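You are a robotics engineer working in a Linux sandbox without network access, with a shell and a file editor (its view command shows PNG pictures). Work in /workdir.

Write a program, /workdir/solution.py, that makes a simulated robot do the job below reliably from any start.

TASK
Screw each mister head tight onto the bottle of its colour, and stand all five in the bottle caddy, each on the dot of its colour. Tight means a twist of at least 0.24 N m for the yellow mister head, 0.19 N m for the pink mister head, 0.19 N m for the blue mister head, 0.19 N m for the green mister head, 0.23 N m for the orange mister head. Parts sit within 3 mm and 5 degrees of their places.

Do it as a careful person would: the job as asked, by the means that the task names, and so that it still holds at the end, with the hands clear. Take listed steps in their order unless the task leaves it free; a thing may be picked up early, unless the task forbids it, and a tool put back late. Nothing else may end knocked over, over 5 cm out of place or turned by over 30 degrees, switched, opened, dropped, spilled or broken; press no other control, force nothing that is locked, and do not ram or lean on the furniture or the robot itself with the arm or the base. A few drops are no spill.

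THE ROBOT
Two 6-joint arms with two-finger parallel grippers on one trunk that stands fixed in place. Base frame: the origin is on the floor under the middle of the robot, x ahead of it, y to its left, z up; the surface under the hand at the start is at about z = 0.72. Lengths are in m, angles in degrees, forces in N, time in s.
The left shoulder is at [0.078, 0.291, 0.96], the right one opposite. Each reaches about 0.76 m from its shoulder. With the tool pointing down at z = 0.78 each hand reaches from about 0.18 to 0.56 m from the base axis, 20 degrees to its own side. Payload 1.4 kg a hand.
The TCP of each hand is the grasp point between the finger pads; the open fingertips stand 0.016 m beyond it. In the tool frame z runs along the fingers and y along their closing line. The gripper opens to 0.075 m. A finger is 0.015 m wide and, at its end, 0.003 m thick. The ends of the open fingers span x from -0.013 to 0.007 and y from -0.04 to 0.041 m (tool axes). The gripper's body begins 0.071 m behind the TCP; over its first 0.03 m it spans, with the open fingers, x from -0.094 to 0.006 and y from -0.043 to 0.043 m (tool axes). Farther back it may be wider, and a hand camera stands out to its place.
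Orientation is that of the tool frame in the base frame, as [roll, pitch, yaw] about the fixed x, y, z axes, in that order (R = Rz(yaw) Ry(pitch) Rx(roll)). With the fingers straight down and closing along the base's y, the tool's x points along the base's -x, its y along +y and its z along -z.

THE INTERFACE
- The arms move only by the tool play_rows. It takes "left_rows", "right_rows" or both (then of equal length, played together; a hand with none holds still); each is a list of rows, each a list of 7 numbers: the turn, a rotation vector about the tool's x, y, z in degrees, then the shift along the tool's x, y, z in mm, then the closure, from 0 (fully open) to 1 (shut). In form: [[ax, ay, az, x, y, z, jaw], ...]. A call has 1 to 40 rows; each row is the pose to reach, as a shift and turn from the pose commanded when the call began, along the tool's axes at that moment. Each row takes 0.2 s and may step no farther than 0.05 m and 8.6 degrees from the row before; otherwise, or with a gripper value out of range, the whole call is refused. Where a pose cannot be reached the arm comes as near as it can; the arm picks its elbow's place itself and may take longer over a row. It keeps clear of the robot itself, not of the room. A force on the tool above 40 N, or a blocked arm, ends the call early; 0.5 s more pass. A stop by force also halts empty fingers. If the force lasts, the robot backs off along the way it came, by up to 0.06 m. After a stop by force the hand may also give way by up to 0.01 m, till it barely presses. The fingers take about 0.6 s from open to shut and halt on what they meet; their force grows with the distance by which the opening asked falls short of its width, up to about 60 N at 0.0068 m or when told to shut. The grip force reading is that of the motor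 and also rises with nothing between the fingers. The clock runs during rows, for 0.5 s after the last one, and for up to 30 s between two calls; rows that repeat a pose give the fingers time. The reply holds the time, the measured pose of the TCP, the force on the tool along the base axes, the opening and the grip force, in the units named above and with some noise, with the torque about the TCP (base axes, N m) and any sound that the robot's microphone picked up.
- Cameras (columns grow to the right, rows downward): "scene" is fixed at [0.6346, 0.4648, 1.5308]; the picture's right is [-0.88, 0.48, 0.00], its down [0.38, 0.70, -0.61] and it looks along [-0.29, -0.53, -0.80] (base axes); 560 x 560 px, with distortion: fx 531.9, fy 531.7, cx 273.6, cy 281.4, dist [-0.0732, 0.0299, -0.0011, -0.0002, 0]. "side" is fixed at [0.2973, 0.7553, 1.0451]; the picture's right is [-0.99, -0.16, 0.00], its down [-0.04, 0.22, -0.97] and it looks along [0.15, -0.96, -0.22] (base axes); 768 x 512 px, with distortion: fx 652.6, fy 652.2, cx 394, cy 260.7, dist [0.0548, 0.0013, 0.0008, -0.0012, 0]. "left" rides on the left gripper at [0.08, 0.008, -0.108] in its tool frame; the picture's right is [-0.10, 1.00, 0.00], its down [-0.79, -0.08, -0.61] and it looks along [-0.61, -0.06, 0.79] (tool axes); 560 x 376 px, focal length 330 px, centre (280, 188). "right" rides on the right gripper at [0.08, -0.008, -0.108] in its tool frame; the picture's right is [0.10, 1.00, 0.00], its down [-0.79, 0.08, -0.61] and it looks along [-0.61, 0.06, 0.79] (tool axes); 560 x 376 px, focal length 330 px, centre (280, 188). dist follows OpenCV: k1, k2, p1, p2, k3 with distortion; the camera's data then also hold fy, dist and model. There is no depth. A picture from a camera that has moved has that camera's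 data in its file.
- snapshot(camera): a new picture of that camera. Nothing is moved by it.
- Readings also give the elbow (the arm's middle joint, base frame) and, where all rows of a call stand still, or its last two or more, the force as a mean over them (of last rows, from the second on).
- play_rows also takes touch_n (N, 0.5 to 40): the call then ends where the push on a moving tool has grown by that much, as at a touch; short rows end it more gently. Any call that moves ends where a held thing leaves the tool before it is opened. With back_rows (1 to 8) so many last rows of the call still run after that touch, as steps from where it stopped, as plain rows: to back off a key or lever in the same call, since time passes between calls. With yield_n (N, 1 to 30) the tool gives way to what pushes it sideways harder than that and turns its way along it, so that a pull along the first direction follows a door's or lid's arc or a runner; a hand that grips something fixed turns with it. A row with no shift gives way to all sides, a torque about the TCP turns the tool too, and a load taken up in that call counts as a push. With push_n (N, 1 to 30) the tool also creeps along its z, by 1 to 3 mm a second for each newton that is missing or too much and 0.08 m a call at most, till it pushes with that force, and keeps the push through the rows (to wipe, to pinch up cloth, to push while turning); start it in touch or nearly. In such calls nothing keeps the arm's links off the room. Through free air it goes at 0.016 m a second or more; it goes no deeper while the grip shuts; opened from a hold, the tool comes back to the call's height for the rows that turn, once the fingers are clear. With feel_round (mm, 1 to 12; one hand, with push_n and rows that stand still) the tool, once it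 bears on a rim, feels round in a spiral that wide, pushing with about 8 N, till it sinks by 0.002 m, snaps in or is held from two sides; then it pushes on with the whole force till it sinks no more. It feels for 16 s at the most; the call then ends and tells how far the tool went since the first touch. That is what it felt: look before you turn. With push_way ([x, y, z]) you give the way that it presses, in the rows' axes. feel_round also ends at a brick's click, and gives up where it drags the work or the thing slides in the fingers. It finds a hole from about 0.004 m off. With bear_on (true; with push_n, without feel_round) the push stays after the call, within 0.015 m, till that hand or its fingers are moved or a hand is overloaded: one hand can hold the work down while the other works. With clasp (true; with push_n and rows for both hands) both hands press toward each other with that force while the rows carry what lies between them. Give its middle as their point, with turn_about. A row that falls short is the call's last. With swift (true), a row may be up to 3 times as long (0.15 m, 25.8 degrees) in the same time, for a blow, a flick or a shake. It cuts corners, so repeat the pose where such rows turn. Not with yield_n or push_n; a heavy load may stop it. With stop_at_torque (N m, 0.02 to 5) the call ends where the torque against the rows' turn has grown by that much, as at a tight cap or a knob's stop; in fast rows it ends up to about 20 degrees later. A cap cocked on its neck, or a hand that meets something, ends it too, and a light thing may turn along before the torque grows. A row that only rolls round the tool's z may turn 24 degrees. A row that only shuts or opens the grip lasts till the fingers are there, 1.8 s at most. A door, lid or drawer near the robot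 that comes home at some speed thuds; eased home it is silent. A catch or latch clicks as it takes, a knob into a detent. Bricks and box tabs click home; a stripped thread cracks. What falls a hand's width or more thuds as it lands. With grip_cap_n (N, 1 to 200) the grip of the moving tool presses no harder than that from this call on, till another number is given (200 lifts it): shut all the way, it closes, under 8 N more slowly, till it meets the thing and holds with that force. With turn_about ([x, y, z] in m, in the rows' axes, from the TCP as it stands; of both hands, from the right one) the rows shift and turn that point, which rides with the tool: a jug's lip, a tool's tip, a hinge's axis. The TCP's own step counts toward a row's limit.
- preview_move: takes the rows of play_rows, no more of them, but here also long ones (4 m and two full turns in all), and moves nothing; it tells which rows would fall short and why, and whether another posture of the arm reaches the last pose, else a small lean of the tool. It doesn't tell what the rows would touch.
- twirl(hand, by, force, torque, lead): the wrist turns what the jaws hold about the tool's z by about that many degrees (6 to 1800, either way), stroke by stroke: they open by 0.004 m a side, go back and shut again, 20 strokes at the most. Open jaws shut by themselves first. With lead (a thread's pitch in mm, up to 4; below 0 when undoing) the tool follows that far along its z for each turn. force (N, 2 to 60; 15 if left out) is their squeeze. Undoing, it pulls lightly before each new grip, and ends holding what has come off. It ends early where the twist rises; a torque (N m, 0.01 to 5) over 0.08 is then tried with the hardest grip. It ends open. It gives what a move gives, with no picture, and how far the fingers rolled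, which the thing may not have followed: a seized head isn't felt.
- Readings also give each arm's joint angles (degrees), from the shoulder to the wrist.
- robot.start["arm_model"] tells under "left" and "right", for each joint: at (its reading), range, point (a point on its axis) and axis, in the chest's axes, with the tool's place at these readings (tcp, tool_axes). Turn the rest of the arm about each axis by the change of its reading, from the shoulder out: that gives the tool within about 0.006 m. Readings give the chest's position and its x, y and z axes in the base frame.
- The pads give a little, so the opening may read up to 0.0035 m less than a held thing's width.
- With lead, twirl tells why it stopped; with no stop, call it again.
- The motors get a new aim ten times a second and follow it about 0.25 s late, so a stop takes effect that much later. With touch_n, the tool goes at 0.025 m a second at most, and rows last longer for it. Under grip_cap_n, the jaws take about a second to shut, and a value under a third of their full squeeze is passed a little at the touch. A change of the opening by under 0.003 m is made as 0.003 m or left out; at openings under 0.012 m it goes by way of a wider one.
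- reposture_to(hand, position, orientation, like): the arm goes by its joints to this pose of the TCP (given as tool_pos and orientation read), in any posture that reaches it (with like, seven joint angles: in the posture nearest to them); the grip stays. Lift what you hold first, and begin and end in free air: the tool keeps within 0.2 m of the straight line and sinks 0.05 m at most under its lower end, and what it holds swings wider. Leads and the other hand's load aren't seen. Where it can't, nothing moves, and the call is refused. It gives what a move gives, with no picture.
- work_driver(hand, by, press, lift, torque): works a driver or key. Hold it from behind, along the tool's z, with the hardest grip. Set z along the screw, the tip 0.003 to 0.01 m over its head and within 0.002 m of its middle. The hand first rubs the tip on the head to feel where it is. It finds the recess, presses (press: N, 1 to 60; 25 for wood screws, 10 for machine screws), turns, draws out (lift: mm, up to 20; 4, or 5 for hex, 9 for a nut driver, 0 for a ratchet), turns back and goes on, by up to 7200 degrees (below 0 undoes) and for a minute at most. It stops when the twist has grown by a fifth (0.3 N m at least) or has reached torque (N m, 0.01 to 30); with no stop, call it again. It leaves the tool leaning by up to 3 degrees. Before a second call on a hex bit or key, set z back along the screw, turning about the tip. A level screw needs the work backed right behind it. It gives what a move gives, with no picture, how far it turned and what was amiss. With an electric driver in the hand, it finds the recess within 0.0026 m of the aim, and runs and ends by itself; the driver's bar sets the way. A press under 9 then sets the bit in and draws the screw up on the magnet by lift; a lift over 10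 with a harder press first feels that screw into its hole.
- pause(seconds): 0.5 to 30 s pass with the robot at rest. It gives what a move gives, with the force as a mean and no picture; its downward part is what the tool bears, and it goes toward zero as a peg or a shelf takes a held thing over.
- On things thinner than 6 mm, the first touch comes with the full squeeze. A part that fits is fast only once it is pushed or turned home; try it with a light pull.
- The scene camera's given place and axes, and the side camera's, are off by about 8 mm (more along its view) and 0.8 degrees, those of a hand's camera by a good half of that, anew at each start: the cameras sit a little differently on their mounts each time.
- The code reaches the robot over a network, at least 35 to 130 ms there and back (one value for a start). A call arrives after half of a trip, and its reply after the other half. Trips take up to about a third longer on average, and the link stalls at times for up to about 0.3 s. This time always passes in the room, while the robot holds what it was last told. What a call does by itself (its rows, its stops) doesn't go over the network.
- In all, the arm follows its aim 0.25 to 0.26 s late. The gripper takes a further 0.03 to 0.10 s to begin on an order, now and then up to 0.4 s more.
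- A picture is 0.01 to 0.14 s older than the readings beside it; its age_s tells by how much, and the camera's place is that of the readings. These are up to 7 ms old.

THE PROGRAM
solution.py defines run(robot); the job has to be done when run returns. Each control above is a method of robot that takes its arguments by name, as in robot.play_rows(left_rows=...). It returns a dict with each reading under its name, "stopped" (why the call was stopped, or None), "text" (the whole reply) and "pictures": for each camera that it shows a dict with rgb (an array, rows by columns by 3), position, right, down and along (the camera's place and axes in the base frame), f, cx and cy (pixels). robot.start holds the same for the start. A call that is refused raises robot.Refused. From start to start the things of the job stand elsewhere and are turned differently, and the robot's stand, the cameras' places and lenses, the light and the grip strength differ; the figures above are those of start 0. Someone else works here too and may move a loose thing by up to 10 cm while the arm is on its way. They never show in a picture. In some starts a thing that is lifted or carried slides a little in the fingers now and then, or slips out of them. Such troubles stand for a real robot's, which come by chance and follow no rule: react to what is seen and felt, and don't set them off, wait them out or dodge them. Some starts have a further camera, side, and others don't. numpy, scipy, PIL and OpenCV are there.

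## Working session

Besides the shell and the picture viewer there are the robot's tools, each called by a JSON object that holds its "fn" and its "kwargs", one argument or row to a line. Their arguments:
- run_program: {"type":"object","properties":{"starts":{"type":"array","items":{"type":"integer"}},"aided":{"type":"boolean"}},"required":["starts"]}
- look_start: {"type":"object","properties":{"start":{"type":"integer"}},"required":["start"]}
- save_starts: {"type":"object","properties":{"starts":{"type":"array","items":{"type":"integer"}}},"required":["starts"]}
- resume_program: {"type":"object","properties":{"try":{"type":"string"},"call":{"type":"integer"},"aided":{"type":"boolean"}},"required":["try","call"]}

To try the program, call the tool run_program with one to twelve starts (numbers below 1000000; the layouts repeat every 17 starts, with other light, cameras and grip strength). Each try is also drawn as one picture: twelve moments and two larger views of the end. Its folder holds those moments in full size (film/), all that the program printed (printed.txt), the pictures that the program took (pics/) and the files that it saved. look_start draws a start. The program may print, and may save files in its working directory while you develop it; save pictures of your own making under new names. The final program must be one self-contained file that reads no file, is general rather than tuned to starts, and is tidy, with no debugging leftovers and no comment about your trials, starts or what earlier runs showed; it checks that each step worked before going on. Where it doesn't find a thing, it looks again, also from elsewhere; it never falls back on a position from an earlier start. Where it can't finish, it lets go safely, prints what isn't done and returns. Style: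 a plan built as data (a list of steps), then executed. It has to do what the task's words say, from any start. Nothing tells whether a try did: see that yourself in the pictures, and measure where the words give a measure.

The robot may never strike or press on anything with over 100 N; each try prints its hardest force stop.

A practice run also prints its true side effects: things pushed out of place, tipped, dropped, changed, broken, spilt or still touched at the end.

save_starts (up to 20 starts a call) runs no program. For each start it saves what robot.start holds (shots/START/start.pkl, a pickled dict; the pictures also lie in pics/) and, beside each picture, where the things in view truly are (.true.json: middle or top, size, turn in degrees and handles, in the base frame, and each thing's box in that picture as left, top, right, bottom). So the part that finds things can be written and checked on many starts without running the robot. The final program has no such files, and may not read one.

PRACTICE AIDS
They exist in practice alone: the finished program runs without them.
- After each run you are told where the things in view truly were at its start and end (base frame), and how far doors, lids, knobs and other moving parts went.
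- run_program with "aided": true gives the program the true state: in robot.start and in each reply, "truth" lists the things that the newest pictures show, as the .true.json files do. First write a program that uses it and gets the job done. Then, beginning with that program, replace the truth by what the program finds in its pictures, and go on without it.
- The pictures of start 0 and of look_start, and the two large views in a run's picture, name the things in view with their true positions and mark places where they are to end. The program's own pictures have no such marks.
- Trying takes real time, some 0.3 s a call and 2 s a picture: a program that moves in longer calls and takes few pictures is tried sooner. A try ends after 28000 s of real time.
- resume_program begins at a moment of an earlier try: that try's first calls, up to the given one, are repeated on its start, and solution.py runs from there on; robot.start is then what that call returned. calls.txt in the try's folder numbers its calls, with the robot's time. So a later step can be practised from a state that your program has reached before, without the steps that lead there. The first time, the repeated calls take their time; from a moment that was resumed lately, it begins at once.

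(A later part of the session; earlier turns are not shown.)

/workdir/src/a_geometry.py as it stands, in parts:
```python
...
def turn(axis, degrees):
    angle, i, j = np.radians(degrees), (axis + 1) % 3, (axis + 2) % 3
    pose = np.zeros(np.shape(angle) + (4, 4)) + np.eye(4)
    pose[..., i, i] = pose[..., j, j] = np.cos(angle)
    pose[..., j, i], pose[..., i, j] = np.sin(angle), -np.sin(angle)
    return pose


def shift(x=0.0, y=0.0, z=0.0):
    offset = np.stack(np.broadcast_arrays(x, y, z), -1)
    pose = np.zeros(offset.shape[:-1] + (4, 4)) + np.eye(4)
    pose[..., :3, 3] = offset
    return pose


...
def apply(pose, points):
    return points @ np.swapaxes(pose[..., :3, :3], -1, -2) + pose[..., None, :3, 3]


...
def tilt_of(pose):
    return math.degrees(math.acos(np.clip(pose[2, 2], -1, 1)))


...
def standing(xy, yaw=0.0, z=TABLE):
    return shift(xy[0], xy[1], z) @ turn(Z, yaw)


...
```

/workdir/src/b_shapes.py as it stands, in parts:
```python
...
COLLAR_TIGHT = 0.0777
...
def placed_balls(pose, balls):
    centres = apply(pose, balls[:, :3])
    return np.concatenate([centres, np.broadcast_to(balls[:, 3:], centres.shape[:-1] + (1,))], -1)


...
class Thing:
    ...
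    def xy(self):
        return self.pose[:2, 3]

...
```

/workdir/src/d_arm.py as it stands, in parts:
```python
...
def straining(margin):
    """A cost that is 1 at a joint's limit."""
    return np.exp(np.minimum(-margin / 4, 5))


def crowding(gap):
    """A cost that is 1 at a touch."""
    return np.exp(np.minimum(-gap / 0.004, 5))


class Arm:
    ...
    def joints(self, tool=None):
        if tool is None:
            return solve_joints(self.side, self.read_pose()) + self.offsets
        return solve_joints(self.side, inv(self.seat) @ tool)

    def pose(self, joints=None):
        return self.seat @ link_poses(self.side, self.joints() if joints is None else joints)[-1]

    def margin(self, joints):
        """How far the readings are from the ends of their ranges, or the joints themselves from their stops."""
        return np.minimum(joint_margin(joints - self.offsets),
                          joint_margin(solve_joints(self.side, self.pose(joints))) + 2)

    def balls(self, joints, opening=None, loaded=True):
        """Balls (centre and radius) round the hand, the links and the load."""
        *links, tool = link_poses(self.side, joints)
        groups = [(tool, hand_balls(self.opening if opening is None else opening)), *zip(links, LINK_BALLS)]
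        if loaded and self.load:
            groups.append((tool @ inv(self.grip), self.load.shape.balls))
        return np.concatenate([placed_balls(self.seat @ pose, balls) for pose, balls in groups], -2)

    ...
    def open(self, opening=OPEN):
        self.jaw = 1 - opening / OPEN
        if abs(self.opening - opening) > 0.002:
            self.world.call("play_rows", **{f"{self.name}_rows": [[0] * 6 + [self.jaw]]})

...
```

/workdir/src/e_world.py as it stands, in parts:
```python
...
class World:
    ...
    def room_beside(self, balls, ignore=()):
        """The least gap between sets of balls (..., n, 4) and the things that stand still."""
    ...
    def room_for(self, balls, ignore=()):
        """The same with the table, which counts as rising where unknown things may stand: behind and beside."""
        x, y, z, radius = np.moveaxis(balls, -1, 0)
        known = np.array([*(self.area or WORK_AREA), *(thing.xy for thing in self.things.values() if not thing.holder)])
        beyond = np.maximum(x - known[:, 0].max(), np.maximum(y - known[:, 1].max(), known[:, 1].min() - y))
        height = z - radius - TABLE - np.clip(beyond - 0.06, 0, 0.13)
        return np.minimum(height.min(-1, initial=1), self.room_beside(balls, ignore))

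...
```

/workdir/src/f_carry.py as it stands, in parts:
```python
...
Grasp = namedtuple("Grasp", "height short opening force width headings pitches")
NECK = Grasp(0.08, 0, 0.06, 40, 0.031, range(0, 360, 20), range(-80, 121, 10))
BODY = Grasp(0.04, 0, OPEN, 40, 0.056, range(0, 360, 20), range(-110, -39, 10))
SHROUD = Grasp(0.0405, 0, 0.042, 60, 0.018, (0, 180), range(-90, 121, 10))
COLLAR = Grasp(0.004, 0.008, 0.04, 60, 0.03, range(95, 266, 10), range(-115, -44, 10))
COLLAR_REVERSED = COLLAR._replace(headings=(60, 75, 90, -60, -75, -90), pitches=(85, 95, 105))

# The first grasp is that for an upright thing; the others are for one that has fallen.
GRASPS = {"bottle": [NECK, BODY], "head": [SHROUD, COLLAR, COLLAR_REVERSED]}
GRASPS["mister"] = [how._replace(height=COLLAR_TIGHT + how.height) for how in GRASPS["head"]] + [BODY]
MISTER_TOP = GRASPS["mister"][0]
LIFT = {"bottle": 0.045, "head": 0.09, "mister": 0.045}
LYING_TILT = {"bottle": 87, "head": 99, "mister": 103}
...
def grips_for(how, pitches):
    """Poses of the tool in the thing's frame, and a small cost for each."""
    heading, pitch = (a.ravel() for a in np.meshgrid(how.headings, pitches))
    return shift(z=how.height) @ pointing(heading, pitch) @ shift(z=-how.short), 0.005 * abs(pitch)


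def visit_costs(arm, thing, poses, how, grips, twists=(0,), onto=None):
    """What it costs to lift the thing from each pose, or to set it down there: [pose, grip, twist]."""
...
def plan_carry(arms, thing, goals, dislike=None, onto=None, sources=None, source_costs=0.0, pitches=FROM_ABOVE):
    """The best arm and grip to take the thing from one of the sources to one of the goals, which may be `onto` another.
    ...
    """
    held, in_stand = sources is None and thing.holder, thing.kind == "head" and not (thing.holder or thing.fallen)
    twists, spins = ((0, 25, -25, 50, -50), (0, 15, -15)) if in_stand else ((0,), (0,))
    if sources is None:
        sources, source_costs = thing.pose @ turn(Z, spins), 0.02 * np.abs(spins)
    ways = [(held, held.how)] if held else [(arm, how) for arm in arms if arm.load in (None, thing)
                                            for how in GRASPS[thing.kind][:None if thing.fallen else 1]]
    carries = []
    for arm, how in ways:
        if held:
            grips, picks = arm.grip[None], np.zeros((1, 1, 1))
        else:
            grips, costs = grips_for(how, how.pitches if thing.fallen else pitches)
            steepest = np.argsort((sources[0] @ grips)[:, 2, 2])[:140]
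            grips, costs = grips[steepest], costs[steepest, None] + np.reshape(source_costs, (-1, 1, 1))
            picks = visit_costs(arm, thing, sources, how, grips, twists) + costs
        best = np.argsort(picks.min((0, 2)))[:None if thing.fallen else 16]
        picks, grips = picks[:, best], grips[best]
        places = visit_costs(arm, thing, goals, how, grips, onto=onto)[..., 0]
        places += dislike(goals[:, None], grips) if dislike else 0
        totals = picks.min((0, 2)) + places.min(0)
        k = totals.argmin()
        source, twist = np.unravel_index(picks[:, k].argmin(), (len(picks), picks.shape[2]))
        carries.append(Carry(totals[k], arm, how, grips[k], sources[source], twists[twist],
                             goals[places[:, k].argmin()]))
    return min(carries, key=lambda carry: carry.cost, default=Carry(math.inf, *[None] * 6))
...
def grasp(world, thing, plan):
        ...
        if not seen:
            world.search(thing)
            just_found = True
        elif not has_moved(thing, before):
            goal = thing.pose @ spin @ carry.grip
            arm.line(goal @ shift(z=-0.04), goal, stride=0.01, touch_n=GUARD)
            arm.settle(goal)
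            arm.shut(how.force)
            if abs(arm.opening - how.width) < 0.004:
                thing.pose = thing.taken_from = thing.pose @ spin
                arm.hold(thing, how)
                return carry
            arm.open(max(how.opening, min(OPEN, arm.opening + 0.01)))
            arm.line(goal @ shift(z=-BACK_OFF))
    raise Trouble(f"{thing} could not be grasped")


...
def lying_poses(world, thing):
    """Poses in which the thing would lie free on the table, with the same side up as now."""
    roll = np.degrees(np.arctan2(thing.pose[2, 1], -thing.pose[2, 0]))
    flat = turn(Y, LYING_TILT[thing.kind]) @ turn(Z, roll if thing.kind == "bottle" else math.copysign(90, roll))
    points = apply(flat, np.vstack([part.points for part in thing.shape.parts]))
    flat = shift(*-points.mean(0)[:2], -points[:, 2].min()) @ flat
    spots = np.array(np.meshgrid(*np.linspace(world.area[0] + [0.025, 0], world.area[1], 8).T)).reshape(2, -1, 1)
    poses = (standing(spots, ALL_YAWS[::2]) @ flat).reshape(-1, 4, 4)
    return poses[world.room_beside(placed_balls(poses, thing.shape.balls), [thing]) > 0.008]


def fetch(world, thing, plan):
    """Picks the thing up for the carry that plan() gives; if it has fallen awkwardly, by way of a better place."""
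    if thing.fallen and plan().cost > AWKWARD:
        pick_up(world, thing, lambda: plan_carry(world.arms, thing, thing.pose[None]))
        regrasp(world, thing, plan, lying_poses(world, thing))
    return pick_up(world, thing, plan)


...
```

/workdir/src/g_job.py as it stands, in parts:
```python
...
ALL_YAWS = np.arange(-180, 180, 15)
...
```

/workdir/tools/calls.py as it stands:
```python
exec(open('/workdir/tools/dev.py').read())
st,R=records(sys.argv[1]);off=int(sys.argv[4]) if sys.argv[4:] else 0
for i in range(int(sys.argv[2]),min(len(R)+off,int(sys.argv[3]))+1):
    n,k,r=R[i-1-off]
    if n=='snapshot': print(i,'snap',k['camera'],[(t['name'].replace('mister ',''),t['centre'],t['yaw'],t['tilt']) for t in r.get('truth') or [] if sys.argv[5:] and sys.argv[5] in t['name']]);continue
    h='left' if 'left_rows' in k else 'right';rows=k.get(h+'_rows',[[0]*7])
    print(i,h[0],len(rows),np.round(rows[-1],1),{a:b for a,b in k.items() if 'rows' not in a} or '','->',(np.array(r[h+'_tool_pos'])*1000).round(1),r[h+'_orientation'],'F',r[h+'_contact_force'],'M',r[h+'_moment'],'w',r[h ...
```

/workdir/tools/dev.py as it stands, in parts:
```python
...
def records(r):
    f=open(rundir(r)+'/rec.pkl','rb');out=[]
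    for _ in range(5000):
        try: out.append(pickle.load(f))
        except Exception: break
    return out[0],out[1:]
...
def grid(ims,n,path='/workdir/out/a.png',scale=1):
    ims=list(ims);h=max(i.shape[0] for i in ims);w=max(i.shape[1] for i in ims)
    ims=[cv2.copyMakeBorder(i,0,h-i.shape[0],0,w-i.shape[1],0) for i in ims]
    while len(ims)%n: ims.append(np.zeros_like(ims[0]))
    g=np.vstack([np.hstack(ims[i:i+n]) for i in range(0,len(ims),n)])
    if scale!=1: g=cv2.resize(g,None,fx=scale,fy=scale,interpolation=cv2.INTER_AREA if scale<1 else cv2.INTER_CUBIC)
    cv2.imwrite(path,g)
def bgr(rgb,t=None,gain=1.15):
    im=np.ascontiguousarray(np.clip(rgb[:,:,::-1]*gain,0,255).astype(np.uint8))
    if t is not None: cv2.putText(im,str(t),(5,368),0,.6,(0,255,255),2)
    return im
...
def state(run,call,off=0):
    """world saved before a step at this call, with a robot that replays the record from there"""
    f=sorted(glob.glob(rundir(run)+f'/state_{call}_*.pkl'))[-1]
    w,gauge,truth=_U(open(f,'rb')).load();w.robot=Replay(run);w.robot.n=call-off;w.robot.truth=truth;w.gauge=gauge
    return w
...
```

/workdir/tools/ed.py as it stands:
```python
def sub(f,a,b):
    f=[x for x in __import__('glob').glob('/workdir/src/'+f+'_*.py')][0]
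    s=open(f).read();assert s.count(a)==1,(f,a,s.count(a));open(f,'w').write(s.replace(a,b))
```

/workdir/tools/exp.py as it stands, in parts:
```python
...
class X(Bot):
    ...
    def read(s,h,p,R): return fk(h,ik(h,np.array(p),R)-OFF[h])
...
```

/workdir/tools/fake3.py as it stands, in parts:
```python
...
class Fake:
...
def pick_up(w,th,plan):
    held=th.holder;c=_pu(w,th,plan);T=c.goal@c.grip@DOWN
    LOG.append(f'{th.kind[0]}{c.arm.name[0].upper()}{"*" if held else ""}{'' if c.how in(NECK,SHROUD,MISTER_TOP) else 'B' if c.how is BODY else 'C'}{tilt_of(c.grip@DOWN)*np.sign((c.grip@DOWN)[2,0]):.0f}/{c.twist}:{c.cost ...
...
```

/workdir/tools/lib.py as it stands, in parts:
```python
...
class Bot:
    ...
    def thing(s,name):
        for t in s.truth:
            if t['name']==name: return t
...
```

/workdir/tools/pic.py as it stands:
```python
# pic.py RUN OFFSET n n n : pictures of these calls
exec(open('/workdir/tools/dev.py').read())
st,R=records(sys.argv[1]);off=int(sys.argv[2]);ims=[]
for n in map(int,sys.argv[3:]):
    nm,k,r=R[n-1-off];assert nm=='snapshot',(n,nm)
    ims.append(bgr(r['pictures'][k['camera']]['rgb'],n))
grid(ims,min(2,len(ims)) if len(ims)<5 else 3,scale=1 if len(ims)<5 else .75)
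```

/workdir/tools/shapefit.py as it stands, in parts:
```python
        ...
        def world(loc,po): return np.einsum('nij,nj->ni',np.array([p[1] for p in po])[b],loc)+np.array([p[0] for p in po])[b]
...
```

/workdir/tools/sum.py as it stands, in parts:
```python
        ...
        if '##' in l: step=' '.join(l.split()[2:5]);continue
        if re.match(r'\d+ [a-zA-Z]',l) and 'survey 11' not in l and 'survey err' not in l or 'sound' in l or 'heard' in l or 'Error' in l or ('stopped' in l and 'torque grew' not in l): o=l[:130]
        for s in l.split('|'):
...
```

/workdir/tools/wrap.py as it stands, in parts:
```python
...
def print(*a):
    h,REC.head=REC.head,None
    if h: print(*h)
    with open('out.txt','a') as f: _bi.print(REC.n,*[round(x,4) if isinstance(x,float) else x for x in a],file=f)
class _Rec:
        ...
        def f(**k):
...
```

```bash
cd /workdir && sed -i "s/'survey 11' not in l/'survey 12' not in l/" tools/sum.py && python tools/sum.py 021 8 | cut -c1-190
```

```text
===== 021_start501 598 calls 598 real 800 cpu 65
[20 bring_bottle green] 394 JUMP 394 search l gr-b d[39.7 -50.5 0. ] tilt 0.0
  strokes 183 4 183 6 184 11 177 183 3 off 0.9 1.4 0.6 0.9 1.0 lift 0.5/0.0 0.6/0.0 0.6/0.0 0.6/0.0 0.4/0.0 {'gr-b': 1, 'ye-m': 1} +1
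===== 021_start502 512 calls 512 real 732 cpu 61
[2 bring_bottle yellow] 41 JUMP 41 search l ye-b d[-38.4 53. -0. ] tilt 0.0
  strokes 168 174 184 5 174 169 off 1.1 0.8 0.9 1.6 1.4 lift 0.5/0.0 0.5/0.0 0.6/0.0 0.6/0.0 0.4/0.0 {'ye-b': 2} +1
===== 021_start503 675 calls 675 real 952 cpu 129
[21 seat_head green] 389    stopped: stopped in row 4 (right hand): the held thing left the tool; the commanded pose is now the measured one
[21 seat_head green] 389 seat head: the green head slipped out of the right hand
[19 find_parts green] 454 find parts: the green head was not found
[19 find_parts green] 518 find parts: the green head was not found
[21 seat_head green] 561 seat head: no way to carry the green head was found
[21 seat_head green] 561 seat head: no way to carry the green head was found
[21 seat_head green] 672 seat head: no way to carry the green head was found
[21 seat_head green] 672 seat head: no way to carry the green head was found
  strokes 183 6 183 8 185 33 183 4 off 0.9 1.2 0.7 0.9 lift 0.6/0.0 0.6/0.0 0.6/0.0 0.6/0.0 {'bl-h*': 1} +13
===== 021_start504 537 calls 537 real 771 cpu 57
  strokes 179 174 183 7 183 6 171 off 0.6 0.6 0.8 0.7 1.4 lift 0.6/0.0 0.6/0.0 0.6/0.0 0.6/0.0 0.5/0.0 {'ye-m': 1} +0
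===== 021_start505 527 calls 527 real 774 cpu 62
[2 bring_bottle yellow] 39 JUMP 39 search l ye-b d[-1. 30.6 -0. ] tilt 0.0
  strokes 168 174 183 7 173 183 3 off 0.5 0.4 0.9 0.7 1.2 lift 0.6/0.0 0.6/0.0 0.6/0.0 0.6/0.0 0.5/0.0 {'ye-b': 1} +1
===== 021_start506 535 calls 535 real 761 cpu 56
  strokes 183 7 176 183 7 174 176 off 0.7 0.9 1.3 0.5 1.3 lift 0.6/0.0 0.5/0.0 0.6/0.0 0.6/0.0 0.5/0.0 {'bl-m': 1} +0
===== 021_start507 590 calls 590 real 871 cpu 79
[21 seat_head green] 355    stopped: stopped in row 5 (right hand): the held thing left the tool; the commanded pose is now the measured one
[21 seat_head green] 355 seat head: the green head slipped out of the right hand
  strokes 170 177 183 6 165 183 off 0.3 0.4 1.8 1.3 0.6 lift 0.6/0.0 0.6/0.0 0.6/0.0 0.5/0.0 0.5/0.1 {'gr-h*': 1} +2
===== 021_start508 498 calls 498 real 738 cpu 54
  strokes 174 175 174 174 178 off 0.6 1.5 0.5 0.2 0.7 lift 0.6/0.0 0.5/0.0 0.6/0.0 0.6/0.0 0.6/0.0  +0
===== 021_start509 546 calls 546 real 780 cpu 56
  strokes 172 185 35 183 3 183 8 172 off 0.2 1.7 0.3 0.8 1.0 lift 0.6/0.0 0.5/0.0 0.6/0.0 0.6/0.0 0.5/0.0  +0
===== 021_start510 520 calls 520 real 759 cpu 59
[8 bring_bottle pink] 146 JUMP 146 set_down l pi-b* d[1.1 -7.5 0.3] tilt 2.4
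  strokes 175 173 183 8 178 170 off 0.2 0.4 0.5 1.2 1.4 lift 0.5/0.0 0.6/0.0 0.6/0.0 0.6/0.0 0.5/0.0  +1
===== 021_start511 540 calls 540 real 775 cpu 57
[2 bring_bottle yellow] 36 JUMP 36 grasp l ye-b d[ 1.2 -61.7 -0. ] tilt 0.0
  strokes 182 175 184 9 174 175 off 0.9 1.2 0.7 0.8 0.5 lift 0.6/0.0 0.5/0.0 0.6/0.0 0.6/0.0 0.6/0.0  +1
===== 021_start512 539 calls 539 real 774 cpu 64
[8 bring_bottle pink] 143    stopped: stopped in row 14 (left hand): the held thing left the tool; the commanded pose is now the measured one
[8 bring_bottle pink] 143 bring bottle: the pink bottle slipped out of the left hand
[21 seat_head green] 381 JUMP gr-h* d[-3.7 4.5 -1.5] tilt 3.7
  strokes 169 175 184 9 178 176 off 1.1 0.8 0.6 0.9 1.2 lift 0.6/0.0 0.6/0.0 0.6/0.0 0.6/0.0 0.5/0.0  +3
```

View /workdir/runs/021_start503/film.png

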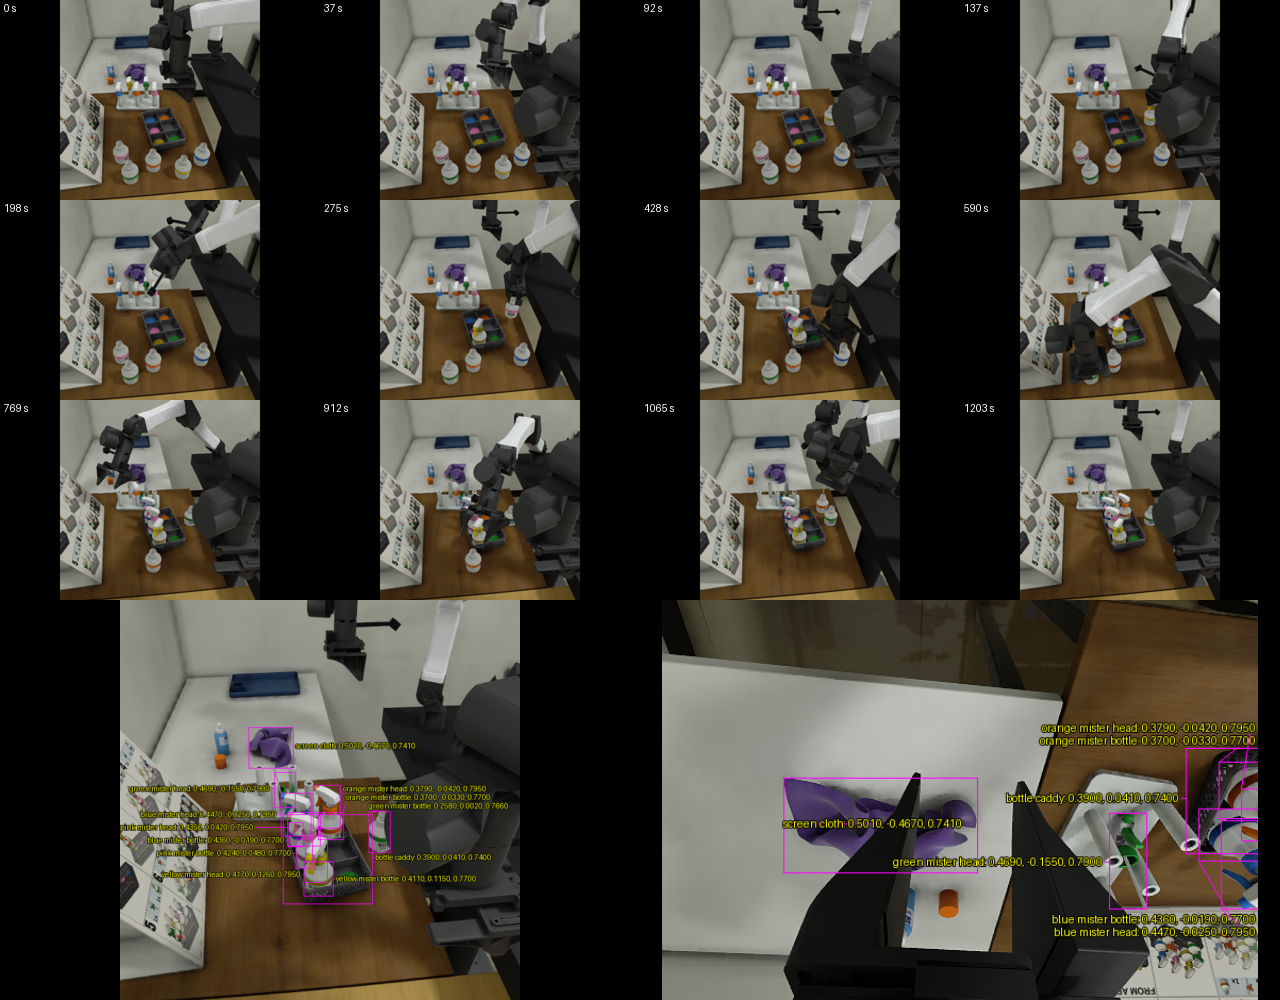

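```bash
cd /workdir && d=runs/021_start503; awk '$1>=383 && $1<=562' $d/out.txt | cut -c1-170; ls $d | grep state | tr '\n' ' '; python tools/calls.py 021_start503 385 390 | cut -c1-200
```

```text
384 ## 21 seat_head green t 609.7
384    grasp r gr-h d[1.3 -0.8 0. ] tilt 0.2
388    carry right  h 0.041 pitch 0 twist 0 cost 0.12 w 0.0182 goal [0.259 0.002] heading 140
389    stopped: stopped in row 4 (right hand): the held thing left the tool; the commanded pose is now the measured one
389 seat head: the green head slipped out of the right hand
424 ## 19 find_parts green t 627.7
424    watch right 1.64 15 32 50 0.25
426    watch right 2.03 90 44 -25 0.3
430    watch left 2.05 -105 44 25 0.3
432    watch left 2.67 -45 44 25 0.25
433    recognise the green head 0.4922 [ 0.473 -0.157  0.777] 103.3878
436    watch right 1.56 0 20 50 0.25
438    watch right 1.83 105 44 0 0.25
442    watch left 1.99 -120 44 25 0.25
444    watch left 2.56 -45 44 0 0.25
445    recognise the green head 0.6327 [ 0.482 -0.156  0.782] 172.3309
446    watch left 1.8 -15 44 -50 0.3
448    watch left 2.15 -75 44 50 0.3
451    watch right 1.94 75 44 -50 0.3
453    watch right 2.92 90 44 -50 0.3
454    recognise the green head 0.0315 [0.691 0.041 0.778] 68.6918
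454 find parts: the green head was not found
487 ## 19 find_parts green t 770.6
487    watch right 1.67 30 32 50 0.3
489    watch right 2.02 -90 20 0 0.3
493    watch left 2.66 -45 56 0 0.25
495    watch left 3.02 -105 44 25 0.36
496    recognise the green head 0.4867 [ 0.471 -0.155  0.778] 97.9146
498    watch right 1.73 45 44 50 0.3
500    watch right 2.09 -30 32 50 0.3
504    watch left 2.54 -105 32 50 0.36
506    watch left 3.27 -105 56 25 0.36
507    recognise the green head 0.4082 [ 0.459 -0.151  0.774] 94.5386
509    watch left 1.4 60 20 -50 0.25
511    watch left 1.86 -30 44 25 0.25
515    watch right 3.0 75 68 -25 0.36
517    watch right 3.5 30 68 50 0.36
518    recognise the green head 0.2005 [0.519 0.321 0.855] 60.4593
518 find parts: the green head was not found
552 ## 19 find_parts green t 916.0
552    watch right 1.64 15 32 50 0.25
554    watch right 2.03 90 44 -25 0.3
558    watch left 2.05 -105 44 25 0.3
560    watch left 2.67 -45 44 25 0.25
561    recognise the green head 0.6922 [ 0.483 -0.156  0.781] 172.075
561 ## 21 seat_head green t 998.9
561 seat head: no way to carry the green head was found
561 ## 21 seat_head green t 998.9
561 seat head: no way to carry the green head was found
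state_123_6.pkl state_153_8.pkl state_170_9.pkl state_195_10.pkl state_209_11.pkl state_237_12.pkl state_261_14.pkl state_278_15.pkl state_303_16.pkl state_316_17.pkl state_32_2.pkl state_345_18.pkl state_364_20.pkl state_381_21.pkl state_390_19.pkl state_454_19.pkl state_49_3.pkl state_518_19.pkl state_561_21.pkl state_561_26.pkl state_578_27.pkl state_603_28.pkl state_616_29.pkl state_646_30.pkl state_668_31.pkl state_671_32.pkl state_672_21.pkl state_672_31.pkl state_674_32.pkl state_79_4.pkl state_92_5.pkl 385 r 7 [-0.8 -0.1 -0.1 -1.6  2.6 55.9  0.4] {'touch_n': 18} -> [ 448.6 -201.2  844.6] [-178.9, -2.2, 82.3] F [0.4, 0.2, 0.6] M [0.0, 0.02, 0.02] w 0.0422 
386 r 2 [ 0.2 -0.1 -0.3  0.3 -1.4  1.   0.4]  -> [ 448.  -201.2  842.9] [-178.6, -2.1, 82.3] F [-1.3, -0.7, 0.6] M [0.0, -0.02, 0.03] w 0.0422 
387 r 2 [0. 0. 0. 0. 0. 0. 1.] {'grip_cap_n': 60} -> [ 448.  -200.8  842.7] [-178.7, -2.1, 82.4] F [0.5, 0.6, 0.3] M [0.0, -0.02, -0.02] w 0.0182 
388 r 9 [ -0.    0.   -0.    2.7  -1.7 -90.    1. ]  -> [ 447.4 -200.4  929.3] [-178.5, -2.1, 82.4] F [0.1, -0.6, -0.9] M [0.02, -0.07, 0.0] w 0.0182 
389 r 17 [   1.1    0.4 -125.    91.4 -143.2   -0.5    1. ]  -> [ 417.9 -160.5  933.5] [-179.5, -2.5, 108.6] F [1.3, -0.5, 0.2] M [0.02, -0.02, -0.01] w 0.0 stopped in row 4 (right hand): the held thi
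390 r 1 [0.  0.  0.  0.  0.  0.  0.4]  -> [ 417.9 -160.3  933.4] [-179.5, -2.5, 108.5] F [0.4, 0.1, -0.1] M [0.01, 0.01, -0.02] w 0.0419 
```

```bash
cd /workdir && python tools/pic.py 021_start503 0 425 427 431 433 437 439 443 445 2>&1 | tail -2; python - <<'E'
exec(open('/workdir/tools/dev.py').read())
st,R=records('021_start503')
ims=[]
for n in (425,427,431,433,437,439,443,445):
    nm,k,r=R[n-1]
    if nm!='snapshot': print(n,nm);continue
    ims.append(bgr(r['pictures'][k['camera']]['rgb'],n)[:300,100:460])
grid(ims,4,scale=1.)
E
```

```text
(no output)
```

View /workdir/out/a.png

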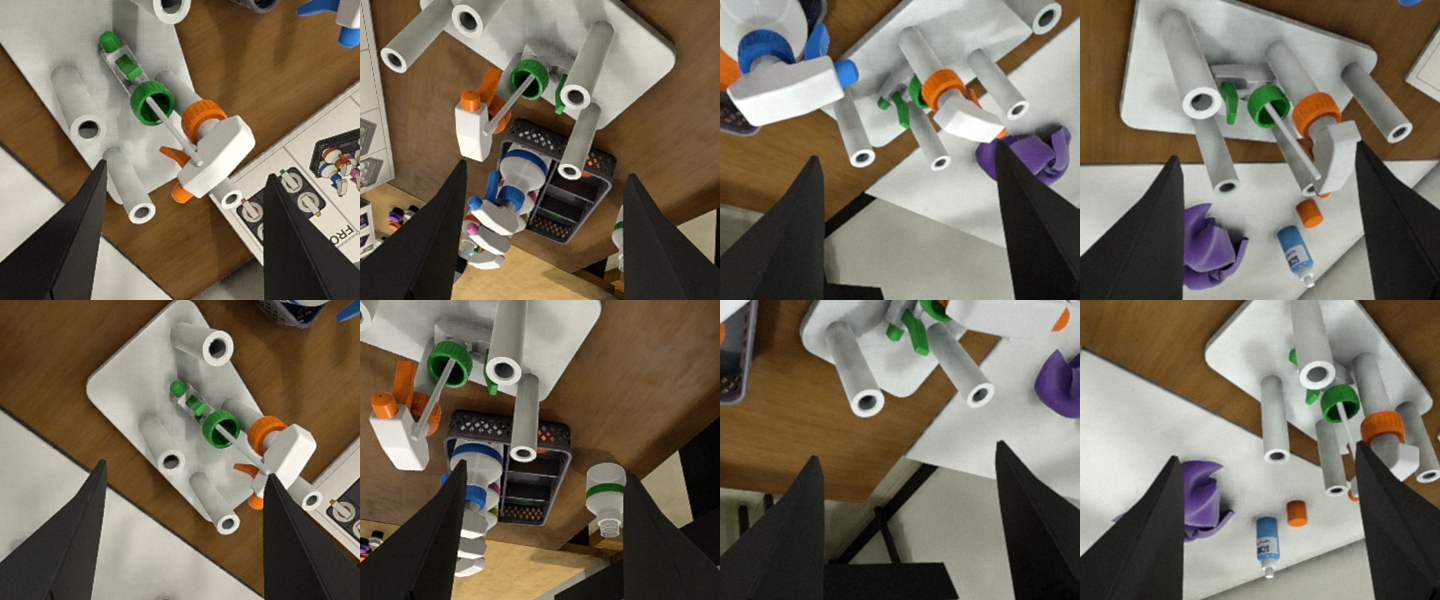

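```bash
cd /workdir && grep -H -A3 "left the tool" runs/0[012]*/out.txt | grep -v "##\|^--\|watch" | cut -c6-170 | head -70; d=runs/021_start507; awk '$1>=355 && $1<=440' $d/out.txt | grep -v watch | cut -c1-150
```

```text
018_start202/out.txt:376    stopped: stopped in row 11 (right hand): the held thing left the tool; the commanded pose is now the measured one
018_start202/out.txt-376 seat head: the green head slipped out of the right hand
018_start202/out.txt-382    grasp r gr-b d[-0. -0.5 -0. ] tilt 0.0 e[-0.4 -0.9 -0.2] T0
018_start203/out.txt:457    stopped: stopped in row 5 (right hand): the held thing left the tool; the commanded pose is now the measured one
018_start203/out.txt-457 seat head: the orange head slipped out of the right hand
018_start203/out.txt-462    grasp r or-b d[-0.7 -0.5 -0. ] tilt 0.0 e[-0.9 -0.8 -0.2] T0
018_start204/out.txt:442    stopped: stopped in row 5 (left hand): the held thing left the tool; the commanded pose is now the measured one
018_start204/out.txt-442 bring bottle: the orange bottle slipped out of the left hand
018_start204/out.txt-447    grasp l or-b UNSEEN
018_start204/out.txt:458    stopped: stopped in row 4 (left hand): the held thing left the tool; the commanded pose is now the measured one
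018_start204/out.txt-458 bring bottle: the orange bottle slipped out of the left hand
018_start204/out.txt-463    grasp l or-b UNSEEN
018_start208/out.txt:41    stopped: stopped in row 5 (left hand): the held thing left the tool; the commanded pose is now the measured one
018_start208/out.txt-41 bring bottle: the yellow bottle slipped out of the left hand
018_start208/out.txt-46    grasp l ye-b UNSEEN
019_start306/out.txt:200    stopped: stopped in row 7 (left hand): the held thing left the tool; the commanded pose is now the measured one
019_start306/out.txt-200 trouble the green bottle slipped out of the left hand
019_start306/out.txt-204 DROP bottle green [0.457 0.085 0.805] [([0.585, 0.152, 0.749], -89.0, 87)]
020_start401/out.txt:193    stopped: stopped in row 5 (left hand): the held thing left the tool; the commanded pose is now the measured one
020_start401/out.txt-193 bring bottle: the pink bottle slipped out of the left hand
020_start404/out.txt:508    stopped: stopped in row 5 (left hand): the held thing left the tool; the commanded pose is now the measured one
020_start404/out.txt-508 bring bottle: the blue bottle slipped out of the left hand
021_start503/out.txt:389    stopped: stopped in row 4 (right hand): the held thing left the tool; the commanded pose is now the measured one
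021_start503/out.txt-389 seat head: the green head slipped out of the right hand
021_start507/out.txt:355    stopped: stopped in row 5 (right hand): the held thing left the tool; the commanded pose is now the measured one
021_start507/out.txt-355 seat head: the green head slipped out of the right hand
021_start512/out.txt:143    stopped: stopped in row 14 (left hand): the held thing left the tool; the commanded pose is now the measured one
021_start512/out.txt-143 bring bottle: the pink bottle slipped out of the left hand
355    stopped: stopped in row 5 (right hand): the held thing left the tool; the commanded pose is now the measured one
355 seat head: the green head slipped out of the right hand
390 ## 19 find_parts green t 607.4
399    recognise the green head 0.7909 [ 0.305 -0.119  0.737] 92.8266
403 ## 21 seat_head green t 684.5
403    grasp r gr-h d[-1.9 0.3 -0.3] tilt 92.8
407    carry right  h 0.004 pitch 19 twist 0 cost 2.36 w 0.0292 goal [ 0.305 -0.119] heading 67
409    set_down r gr-h* UNSEEN
415    set_down r gr-h d[1.2 0.7 0.4] tilt 98.8
420    grasp l gr-h d[-0.2 2.4 -2.5] tilt 99.7
423    carry left  h 0.004 pitch 45 twist 0 cost 1.74 w 0.0292 goal [0.253 0.   ] heading 60
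430    line_up lr gr-b d[0.2 0.1 0. ] tilt 0.0 | gr-h* d[-1.5 -0.9 -0.4] tilt 2.5
433    line_up lr gr-b d[0.1 0. 0. ] tilt 0.0 | gr-h* d[0.4 0.2 0. ] tilt 0.7
437    line_up lr gr-b d[-0.2 0.2 0. ] tilt 0.0 | gr-h* d[0. 0.1 0. ] tilt 0.3
```

```bash
cd /workdir && cat tools/feas2.py; cat tools/ed.py; sed -n 50,80p tools/fake3.py
```

```text
exec(open('/workdir/tools/feas.py').read().split("if __name__")[0])
ok=0;only=[int(x) for x in _a[2:]]
for i in range(N):
    w,th,b=lying_world(i)
    if only and i not in only: continue
    t0=time.time();LOG=[];d=th.pose[:3,2];o=f'{i} {th.xy.round(2)} {math.degrees(math.atan2(d[1],d[0])):4.0f}'
    for _ in range(3):
        try: (seat_head if kind=='head' else bring_bottle)(w,th.colour);ok+=1;break
        except Trouble as t:
            LOG.append('FAIL '+str(t)[:24])
            if 'free way' in str(t):
                a=th.holder;P('clear',a.clearance(a.joints()),a.margin(a.joints()),a.joints(),th.pose[:3,3],traceback.format_exc()[-500:-200])
    P(o,*LOG,f't{time.time()-t0:.0f}',flush=True)
P('ok',ok,N)
def sub(f,a,b):
    f=[x for x in __import__('glob').glob('/workdir/src/'+f+'_*.py')][0]
    s=open(f).read();assert s.count(a)==1,(f,a,s.count(a));open(f,'w').write(s.replace(a,b))
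    held=th.holder;c=_pu(w,th,plan);T=c.goal@c.grip@DOWN
    LOG.append(f'{th.kind[0]}{c.arm.name[0].upper()}{"*" if held else ""}{'' if c.how in(NECK,SHROUD,MISTER_TOP) else 'B' if c.how is BODY else 'C'}{tilt_of(c.grip@DOWN)*np.sign((c.grip@DOWN)[2,0]):.0f}/{c.twist}:{c.cost:.1f}');print(th,LOG[-1],c.goal[:2,3],yaw_of(c.goal),yaw_of(T));return c
_fo=Arm.follow
def follow(s,poses,*a,**k):
    q=s.joints(poses);m=s.margin(q).min();c=s.clearance(q).min() if sys._getframe(1).f_code.co_name=='travel' else 1
    if m<1 or c<.001: LOG.append(f'[{sys._getframe(2).f_code.co_name} m{m:.0f} c{c*1000:.0f}]')
    _fo(s,poses,*a,**k)
Arm.follow=follow
for k in [int(a) for a in sys.argv[1:] if a!='-v']:
    f=Fake(k);f.k=k;w=World(f);f.w=w;LOG=[];t0=time.time()
    try:
        for st in PLAN:
            if st.action is bring_bottle: LOG.append('\n    ')
            st.action(w,st.colour)
    except Exception as e: LOG.append(traceback.format_exc()[-600:])
    builtins.print(k,'calls',f.n,'rows',f.rows,'pics',getattr(f,'pics',0),'cpu',round(time.time()-t0),*LOG)
```

```bash
cd /workdir && cat tools/feas.py
```

```text
import sys
_a=sys.argv[1:];sys.argv=sys.argv[:1]
exec(open('/workdir/tools/fake3.py').read())
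P=builtins.print;LOG=[]
kind=_a[0];N=int(_a[1])
g=np.random.default_rng(1)
# real lying poses for tilt/roll and height
ex={}
for f in sorted(glob.glob('/workdir/out/pose_*.pkl')):
    p=pickle.load(open(f,'rb'));t=tilt_of(p)
    k='bottle' if 85<t<89.5 else 'head' if 96<t<101 and p[2,3]<.74 else 'mister' if 101<t<106 else None
    if k: ex.setdefault(k,[]).append(p)

def lying_world(i):
    k=int(g.integers(17));f=Fake(k);f.k=k;w=World(f);f.w=w;w.survey()
    cols=list(TIGHT);n=int(g.integers(5));colour=cols[n]
    for c in cols[:n]:
        m=Thing('mister',c,mister_shape(c,COLLAR_TIGHT),dot(w,c,g.uniform(0,360)));w.exchange([w.the('bottle',c),w.the('head',c)],[m])
    for a in w.arms: a.park()
    b,h=w.the('bottle',colour),w.the('head',colour)
    if kind!='bottle': b.pose=work_spot(w,b)[0]
    th={'bottle':b,'head':h,'mister':Thing('mister',colour,mister_shape(colour,COLLAR_TIGHT),b.pose)}[kind]
    if kind=='mister': w.exchange([b,h],[th])
    src=th.xy.copy();dst=work_spot(w,b)[0][:2,3] if kind!='mister' else src
    for _ in range(500):
        p=ex[kind][int(g.integers(len(ex[kind])))]
        xy=src+(dst-src)*g.uniform(0,.8)+g.normal(0,.06,2)
        pose=shift(*xy)@turn(Z,g.uniform(0,360))@shift(*-p[:2,3])@p
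        balls=placed_balls(pose,th.shape.balls);up=balls+[0,0,.004,0];up[:,2]=np.maximum(up[:,2],TABLE+up[:,3]+.001)
        if w.room_for(up,[th])>0 and balls[:,0].min()>w.area[0][0]-.05 and balls[:,0].max()<w.area[0][0]+.37: break
    th.pose,th.fallen=pose,True
    return w,th,b
if __name__=='__main__':
  for i in range(N):
    w,th,b=lying_world(i);t0=time.time()
    c=plan_carry(w.arms,th,standing(b.xy,ALL_YAWS,TABLE+COLLAR_RESTING) if kind=='head' else work_spot(w,th))
    T=c.grip@DOWN;d=th.pose[:3,2]
    P(f'{th.xy.round(2)} dir {math.degrees(math.atan2(d[1],d[0])):4.0f} cost {c.cost:5.1f} {c.arm.name[0]} h{c.how.height:.3f} p{tilt_of(T)*np.sign(T[2,0]):.0f} t{time.time()-t0:.1f}',end=' |' if i%2==0 else '\n',flush=True)
```

```bash
cd /workdir && cp -r src src_v21 && cat > /tmp/e.py <<'E'
exec(open('/workdir/tools/ed.py').read())
sub('f','''COLLAR_REVERSED = COLLAR._replace(headings=(60, 75, 90, -60, -75, -90), pitches=(85, 95, 105))
''','''COLLAR_REVERSED = COLLAR._replace(headings=(60, 75, 90, -60, -75, -90), pitches=(85, 95, 105))
TUBE = Grasp(-0.045, 0.008, 0.024, 25, 0.0035, range(0, 360, 20), range(75, 286, 15))
''')
sub('f','''GRASPS = {"bottle": [NECK, BODY], "head": [SHROUD, COLLAR, COLLAR_REVERSED]}
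GRASPS["mister"] = [how._replace(height=COLLAR_TIGHT + how.height) for how in GRASPS["head"]] + [BODY]
''','''GRASPS = {"bottle": [NECK, BODY], "head": [SHROUD, COLLAR, COLLAR_REVERSED, TUBE]}
GRASPS["mister"] = [how._replace(height=COLLAR_TIGHT + how.height) for how in GRASPS["head"][:3]] + [BODY]
''')
sub('f','''    for arm, how in ways:
        if held:''','''    for arm, how in ways:
        if onto and how is TUBE:
            continue
        if held:''')
sub('f','''        best = np.argsort(picks.min((0, 2)))[:None if thing.fallen else 16]
''','''        best = np.argsort(picks.min((0, 2)))[:60 if thing.fallen else 16]
''')
sub('f','''            if abs(arm.opening - how.width) < 0.004:''','''            if abs(arm.opening - how.width) < min(0.004, how.width / 2):''')
sub('f','''    """Poses in which the thing would lie free on the table, with the same side up as now."""
    roll = np.degrees(np.arctan2(thing.pose[2, 1], -thing.pose[2, 0]))
    flat = turn(Y, LYING_TILT[thing.kind]) @ turn(Z, roll if thing.kind == "bottle" else math.copysign(90, roll))
    points = apply(flat, np.vstack([part.points for part in thing.shape.parts]))
    flat = shift(*-points.mean(0)[:2], -points[:, 2].min()) @ flat
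    spots = np.array(np.meshgrid(*np.linspace(world.area[0] + [0.025, 0], world.area[1], 8).T)).reshape(2, -1, 1)
    poses = (standing(spots, ALL_YAWS[::2]) @ flat).reshape(-1, 4, 4)
    return poses[world.room_beside(placed_balls(poses, thing.shape.balls), [thing]) > 0.008]
''','''    """Poses in which the thing would lie free on the table, in no order."""
    roll = np.degrees(np.arctan2(thing.pose[2, 1], -thing.pose[2, 0]))
    rolls = roll + np.arange(0, 360, 45) if thing.kind == "bottle" else [90, -90]
    flat = turn(Y, LYING_TILT[thing.kind]) @ turn(Z, rolls)
    points = apply(flat, np.vstack([part.points for part in thing.shape.parts]))
    flat = shift(*-points.mean(1).T[:2], -points[..., 2].min(1)) @ flat
    spots = np.array(np.meshgrid(*np.linspace(world.area[0] + [0.025, 0], world.area[1], 8).T)).reshape(2, -1, 1, 1)
    poses = (standing(spots, ALL_YAWS[::2, None]) @ flat).reshape(-1, 4, 4)
    free = world.room_beside(placed_balls(poses, thing.shape.balls), [thing]) > 0.008
    return np.random.default_rng(0).permutation(poses[free])
''')
sub('f','''        pick_up(world, thing, lambda: plan_carry(world.arms, thing, thing.pose[None]))
''','''        pick_up(world, thing, lambda: plan_carry(world.arms, thing, lying_poses(world, thing)[:60]))
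''')
E
python /tmp/e.py; cat > tools/stuck.py <<'E'
# stuck.py RUN:CALL:COLOUR.. : go on from a saved state with a fake robot
import sys
_a=[a for a in sys.argv[1:] if a!='-v'];sys.argv=sys.argv[:1]+['-v']*('-v' in sys.argv)
exec(open('/workdir/tools/fake3.py').read())
P=builtins.print
for a in _a:
    run,call,colour=a.split(':');w=state(run,int(call));f=Fake(0);f.r=w.reply;f.w=w;w.robot=f;LOG=[];t0=time.time()
    for arm in w.arms: f.wd[arm.name]=arm.opening
    th=[t for t in w.things.values() if t.colour==colour and t.fallen][0];o=f'{a} {th} {th.pose[:3,3].round(3)} tilt {tilt_of(th.pose):.0f}'
    for _ in range(2):
        try: (seat_head if th.kind=='head' else bring_bottle)(w,colour);break
        except Trouble as t: LOG.append('FAIL '+str(t)[:34])
    P(o,*LOG,f't{time.time()-t0:.0f}',flush=True)
E
sed -i "s/'B' if c.how is BODY else 'C'/'B' if c.how is BODY else 'T' if c.how is TUBE else 'C'/" tools/fake3.py
grep -H "no way to carry" runs/020*/out.txt | cut -c1-90 | uniq; ls runs/020_start40[27] | grep state | tr '\n' ' '
```

```text
runs/020_start402/out.txt:352 seat head: no way to carry the blue head was found
runs/020_start402/out.txt:575 seat head: no way to carry the blue head was found
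runs/020_start406/out.txt:185 bring bottle: no way to carry the pink bottle was found
runs/020_start406/out.txt:502 seat head: no way to carry the orange head was found
runs/020_start406/out.txt:626 seat head: no way to carry the orange head was found
runs/020_start407/out.txt:204 seat head: no way to carry the pink head was found
runs/020_start407/out.txt:610 seat head: no way to carry the pink head was found
state_105_3.pkl state_128_4.pkl state_135_5.pkl state_154_6.pkl state_188_8.pkl state_204_9.pkl state_225_10.pkl state_232_11.pkl state_250_12.pkl state_284_14.pkl state_299_15.pkl state_308_13.pkl state_32_2.pkl state_352_15.pkl state_352_20.pkl state_370_21.pkl state_393_22.pkl state_406_23.pkl state_434_24.pkl state_44_1.pkl state_466_26.pkl state_487_27.pkl state_509_28.pkl state_522_29.pkl state_553_30.pkl state_571_31.pkl state_574_32.pkl state_575_15.pkl state_575_31.pkl state_577_32.pkl state_87_2.pkl state_103_6.pkl state_135_8.pkl state_154_9.pkl state_163_7.pkl state_204_14.pkl state_204_9.pkl state_218_15.pkl state_242_16.pkl state_256_17.pkl state_285_18.pkl state_311_20.pkl state_326_21.pkl state_32_2.pkl state_352_22.pkl state_366_23.pkl state_395_24.pkl state_423_26.pkl state_434_25.pkl state_479_26.pkl state_50_3.pkl state_511_27.pkl state_540_28.pkl state_554_29.pkl state_585_30.pkl state_606_31.pkl state_609_32.pkl state_610_31.pkl state_610_9.pkl state_612_32.pkl state_77_4.pkl state_84_5.pkl 
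```

```bash
cd /workdir && timeout 500 python tools/stuck.py 020_start402:352:blue 020_start407:204:pink 021_start503:561:green 020_start406:185:pink 2>&1 | tail -12 | cut -c1-250
```

```text
<string>:57: DeprecationWarning: Pickle, copy, and deepcopy support will be removed from itertools in Python 3.14.
020_start402:352:blue the blue head [0.324 0.069 0.753] tilt 85 hLT105/0:4.0 hLC-55/0:2.4 t9
020_start407:204:pink the pink head [ 0.209 -0.048  0.739] tilt 99 [grasp m21 c-2] hLT90/0:1.0 hLC-55/0:1.2 t10
021_start503:561:green the green head [ 0.483 -0.156  0.781] tilt 172 FAIL no way to carry the green head was FAIL no way to carry the green head was t5
020_start406:185:pink the pink bottle [0.551 0.15  0.746] tilt 87 FAIL no way to carry the pink bottle wa FAIL no way to carry the pink bottle wa t5
```

```bash
cd /workdir && cat > /tmp/w.py <<'E'
exec(open('/workdir/tools/dev.py').read())
run,call,colour=sys.argv[1].split(':');w=state(run,int(call))
th=[t for t in w.things.values() if t.colour==colour and t.fallen][0]
print(th.pose.round(3),[(str(t),t.xy.round(3)) for t in w.things.values() if t is not th and norm(t.xy-th.xy)<.16],w.area)
for arm in w.arms:
    for how in GRASPS[th.kind]:
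        grips,_=grips_for(how,how.pitches);hd,pt=(a.ravel() for a in np.meshgrid(how.headings,how.pitches))
        T=th.pose@grips;q=arm.joints(T);m=arm.margin(q);room=w.room_for(arm.balls(q,how.opening,loaded=False),[th])
        c=visit_costs(arm,th,th.pose[None],how,grips).ravel()
        k=np.argsort(straining(m)+crowding(room))[:4]
        print(arm.name,how.height,[(int(hd[i]),int(pt[i]),int(m[i]),round(room[i]*1000),round(float(c[i]),1)) for i in k])
E
timeout 200 python /tmp/w.py 021_start503:561:green 2>&1 | grep -v Deprec; timeout 200 python /tmp/w.py 020_start406:185:pink 2>&1 | grep -v Deprec
```

```text
[[-0.989 -0.045 -0.138  0.483]
 [-0.044  0.999 -0.008 -0.156]
 [ 0.138 -0.002 -0.99   0.781]
 [ 0.     0.     0.     1.   ]] [('the orange head', array([ 0.495, -0.133])), ('the stand', array([ 0.492, -0.161])), ('the blue mister', array([ 0.437, -0.02 ]))] [array([ 0.2607, -0.2133]), array([0.5783, 0.2589])]
left 0.0405 [(0, -90, 26, -76, 296.8), (0, -80, 23, -99, 296.9), (0, -70, 6, -119, 300.0), (0, -60, -10, -125, 26.8)]
left 0.004 [(105, -115, 13, -5, 53.8), (95, -115, 34, -9, 198.4), (95, -105, 29, -22, 190.4), (95, -95, 27, -48, 296.8)]
left 0.004 [(-60, 105, -10, -35, 26.8), (90, 85, -68, -18, 296.8), (75, 85, -70, -26, 296.8), (60, 85, -71, -44, 296.8)]
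left -0.045 [(100, 240, 9, -8, 21.1), (120, 195, -10, 20, 26.8), (120, 180, -10, 20, 40.3), (140, 180, -10, 18, 44.8)]
right 0.0405 [(0, -90, -15, -76, 175.5), (180, -90, -69, -58, 296.8), (0, -80, -32, -99, 296.8), (180, -80, -76, -62, 296.8)]
right 0.004 [(265, -115, 13, -39, 174.9), (265, -105, -2, -59, 175.0), (125, -115, -51, -8, 296.8), (125, -105, -58, -14, 296.8)]
right 0.004 [(90, 105, 13, -81, 297.1), (90, 95, -14, -127, 207.5), (60, 85, -69, -92, 296.8), (75, 85, -72, -119, 296.8)]
right -0.045 [(100, 105, 11, -6, 182.7), (80, 180, 12, -8, 19.0), (260, 210, 12, -8, 21.5), (280, 195, 19, -8, 17.0)]
[[-0.098 -0.567 -0.818  0.551]
 [-0.037 -0.819  0.573  0.15 ]
 [-0.995  0.086  0.059  0.746]
 [ 0.     0.     0.     1.   ]] [('the green bottle', array([0.542, 0.224])), ('the orange bottle', array([0.435, 0.204])), ('the yellow mister', array([0.473, 0.098]))] [array([ 0.257 , -0.2128]), array([0.5559, 0.2636])]
left 0.08 [(220, -40, 32, -7, 10.0), (240, -20, 17, -9, 10.9), (240, -30, 21, -9, 9.5), (240, -40, 17, -9, 68.5)]
left 0.04 [(160, -70, 63, -18, 242.7), (180, -110, -11, -18, 111.1), (160, -90, 21, -19, 143.9), (160, -100, -10, -19, 25.9)]
right 0.08 [(320, 90, 25, -11, 48.4), (320, 100, 25, -12, 33.2), (320, 110, 20, -12, 256.8), (300, 90, 30, -14, 105.1)]
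right 0.04 [(120, -90, 33, -33, 296.8), (120, -100, 33, -32, 296.8), (120, -80, 31, -33, 296.8), (120, -70, 29, -39, 296.8)]
```

```bash
cd /workdir && sed -i "s/f=sorted(glob.glob(rundir(run)+f'\/state_{call}_\*.pkl'))\[-1\]/f=sorted(glob.glob(rundir(run)+f'\/state_{call}_*.pkl'))[0]/" tools/dev.py && timeout 500 python tools/stuck.py 021_start503:672:green 2>&1 | tail -1 | cut -c1-250;  timeout 200 python /tmp/w.py 021_start503:672:green 2>&1 | grep  " -0.045 "
```

```text
021_start503:672:green the green head [ 0.483 -0.156  0.781] tilt 172 hRT135/0:0.8 [grasp m14 c-5] hLC-55/0:3.1 t10
[[-0.989 -0.045 -0.138  0.483]
left -0.045 [(100, 240, 9, 10, 13.6), (0, 255, 35, 3, 0.5), (0, 270, 27, 3, 0.5), (0, 240, 13, 3, 13.9)]
right -0.045 [(300, 255, 27, 11, 14.0), (300, 240, 37, 10, 0.1), (100, 135, 18, 10, 0.1), (100, 150, 15, 10, 0.1)]
```

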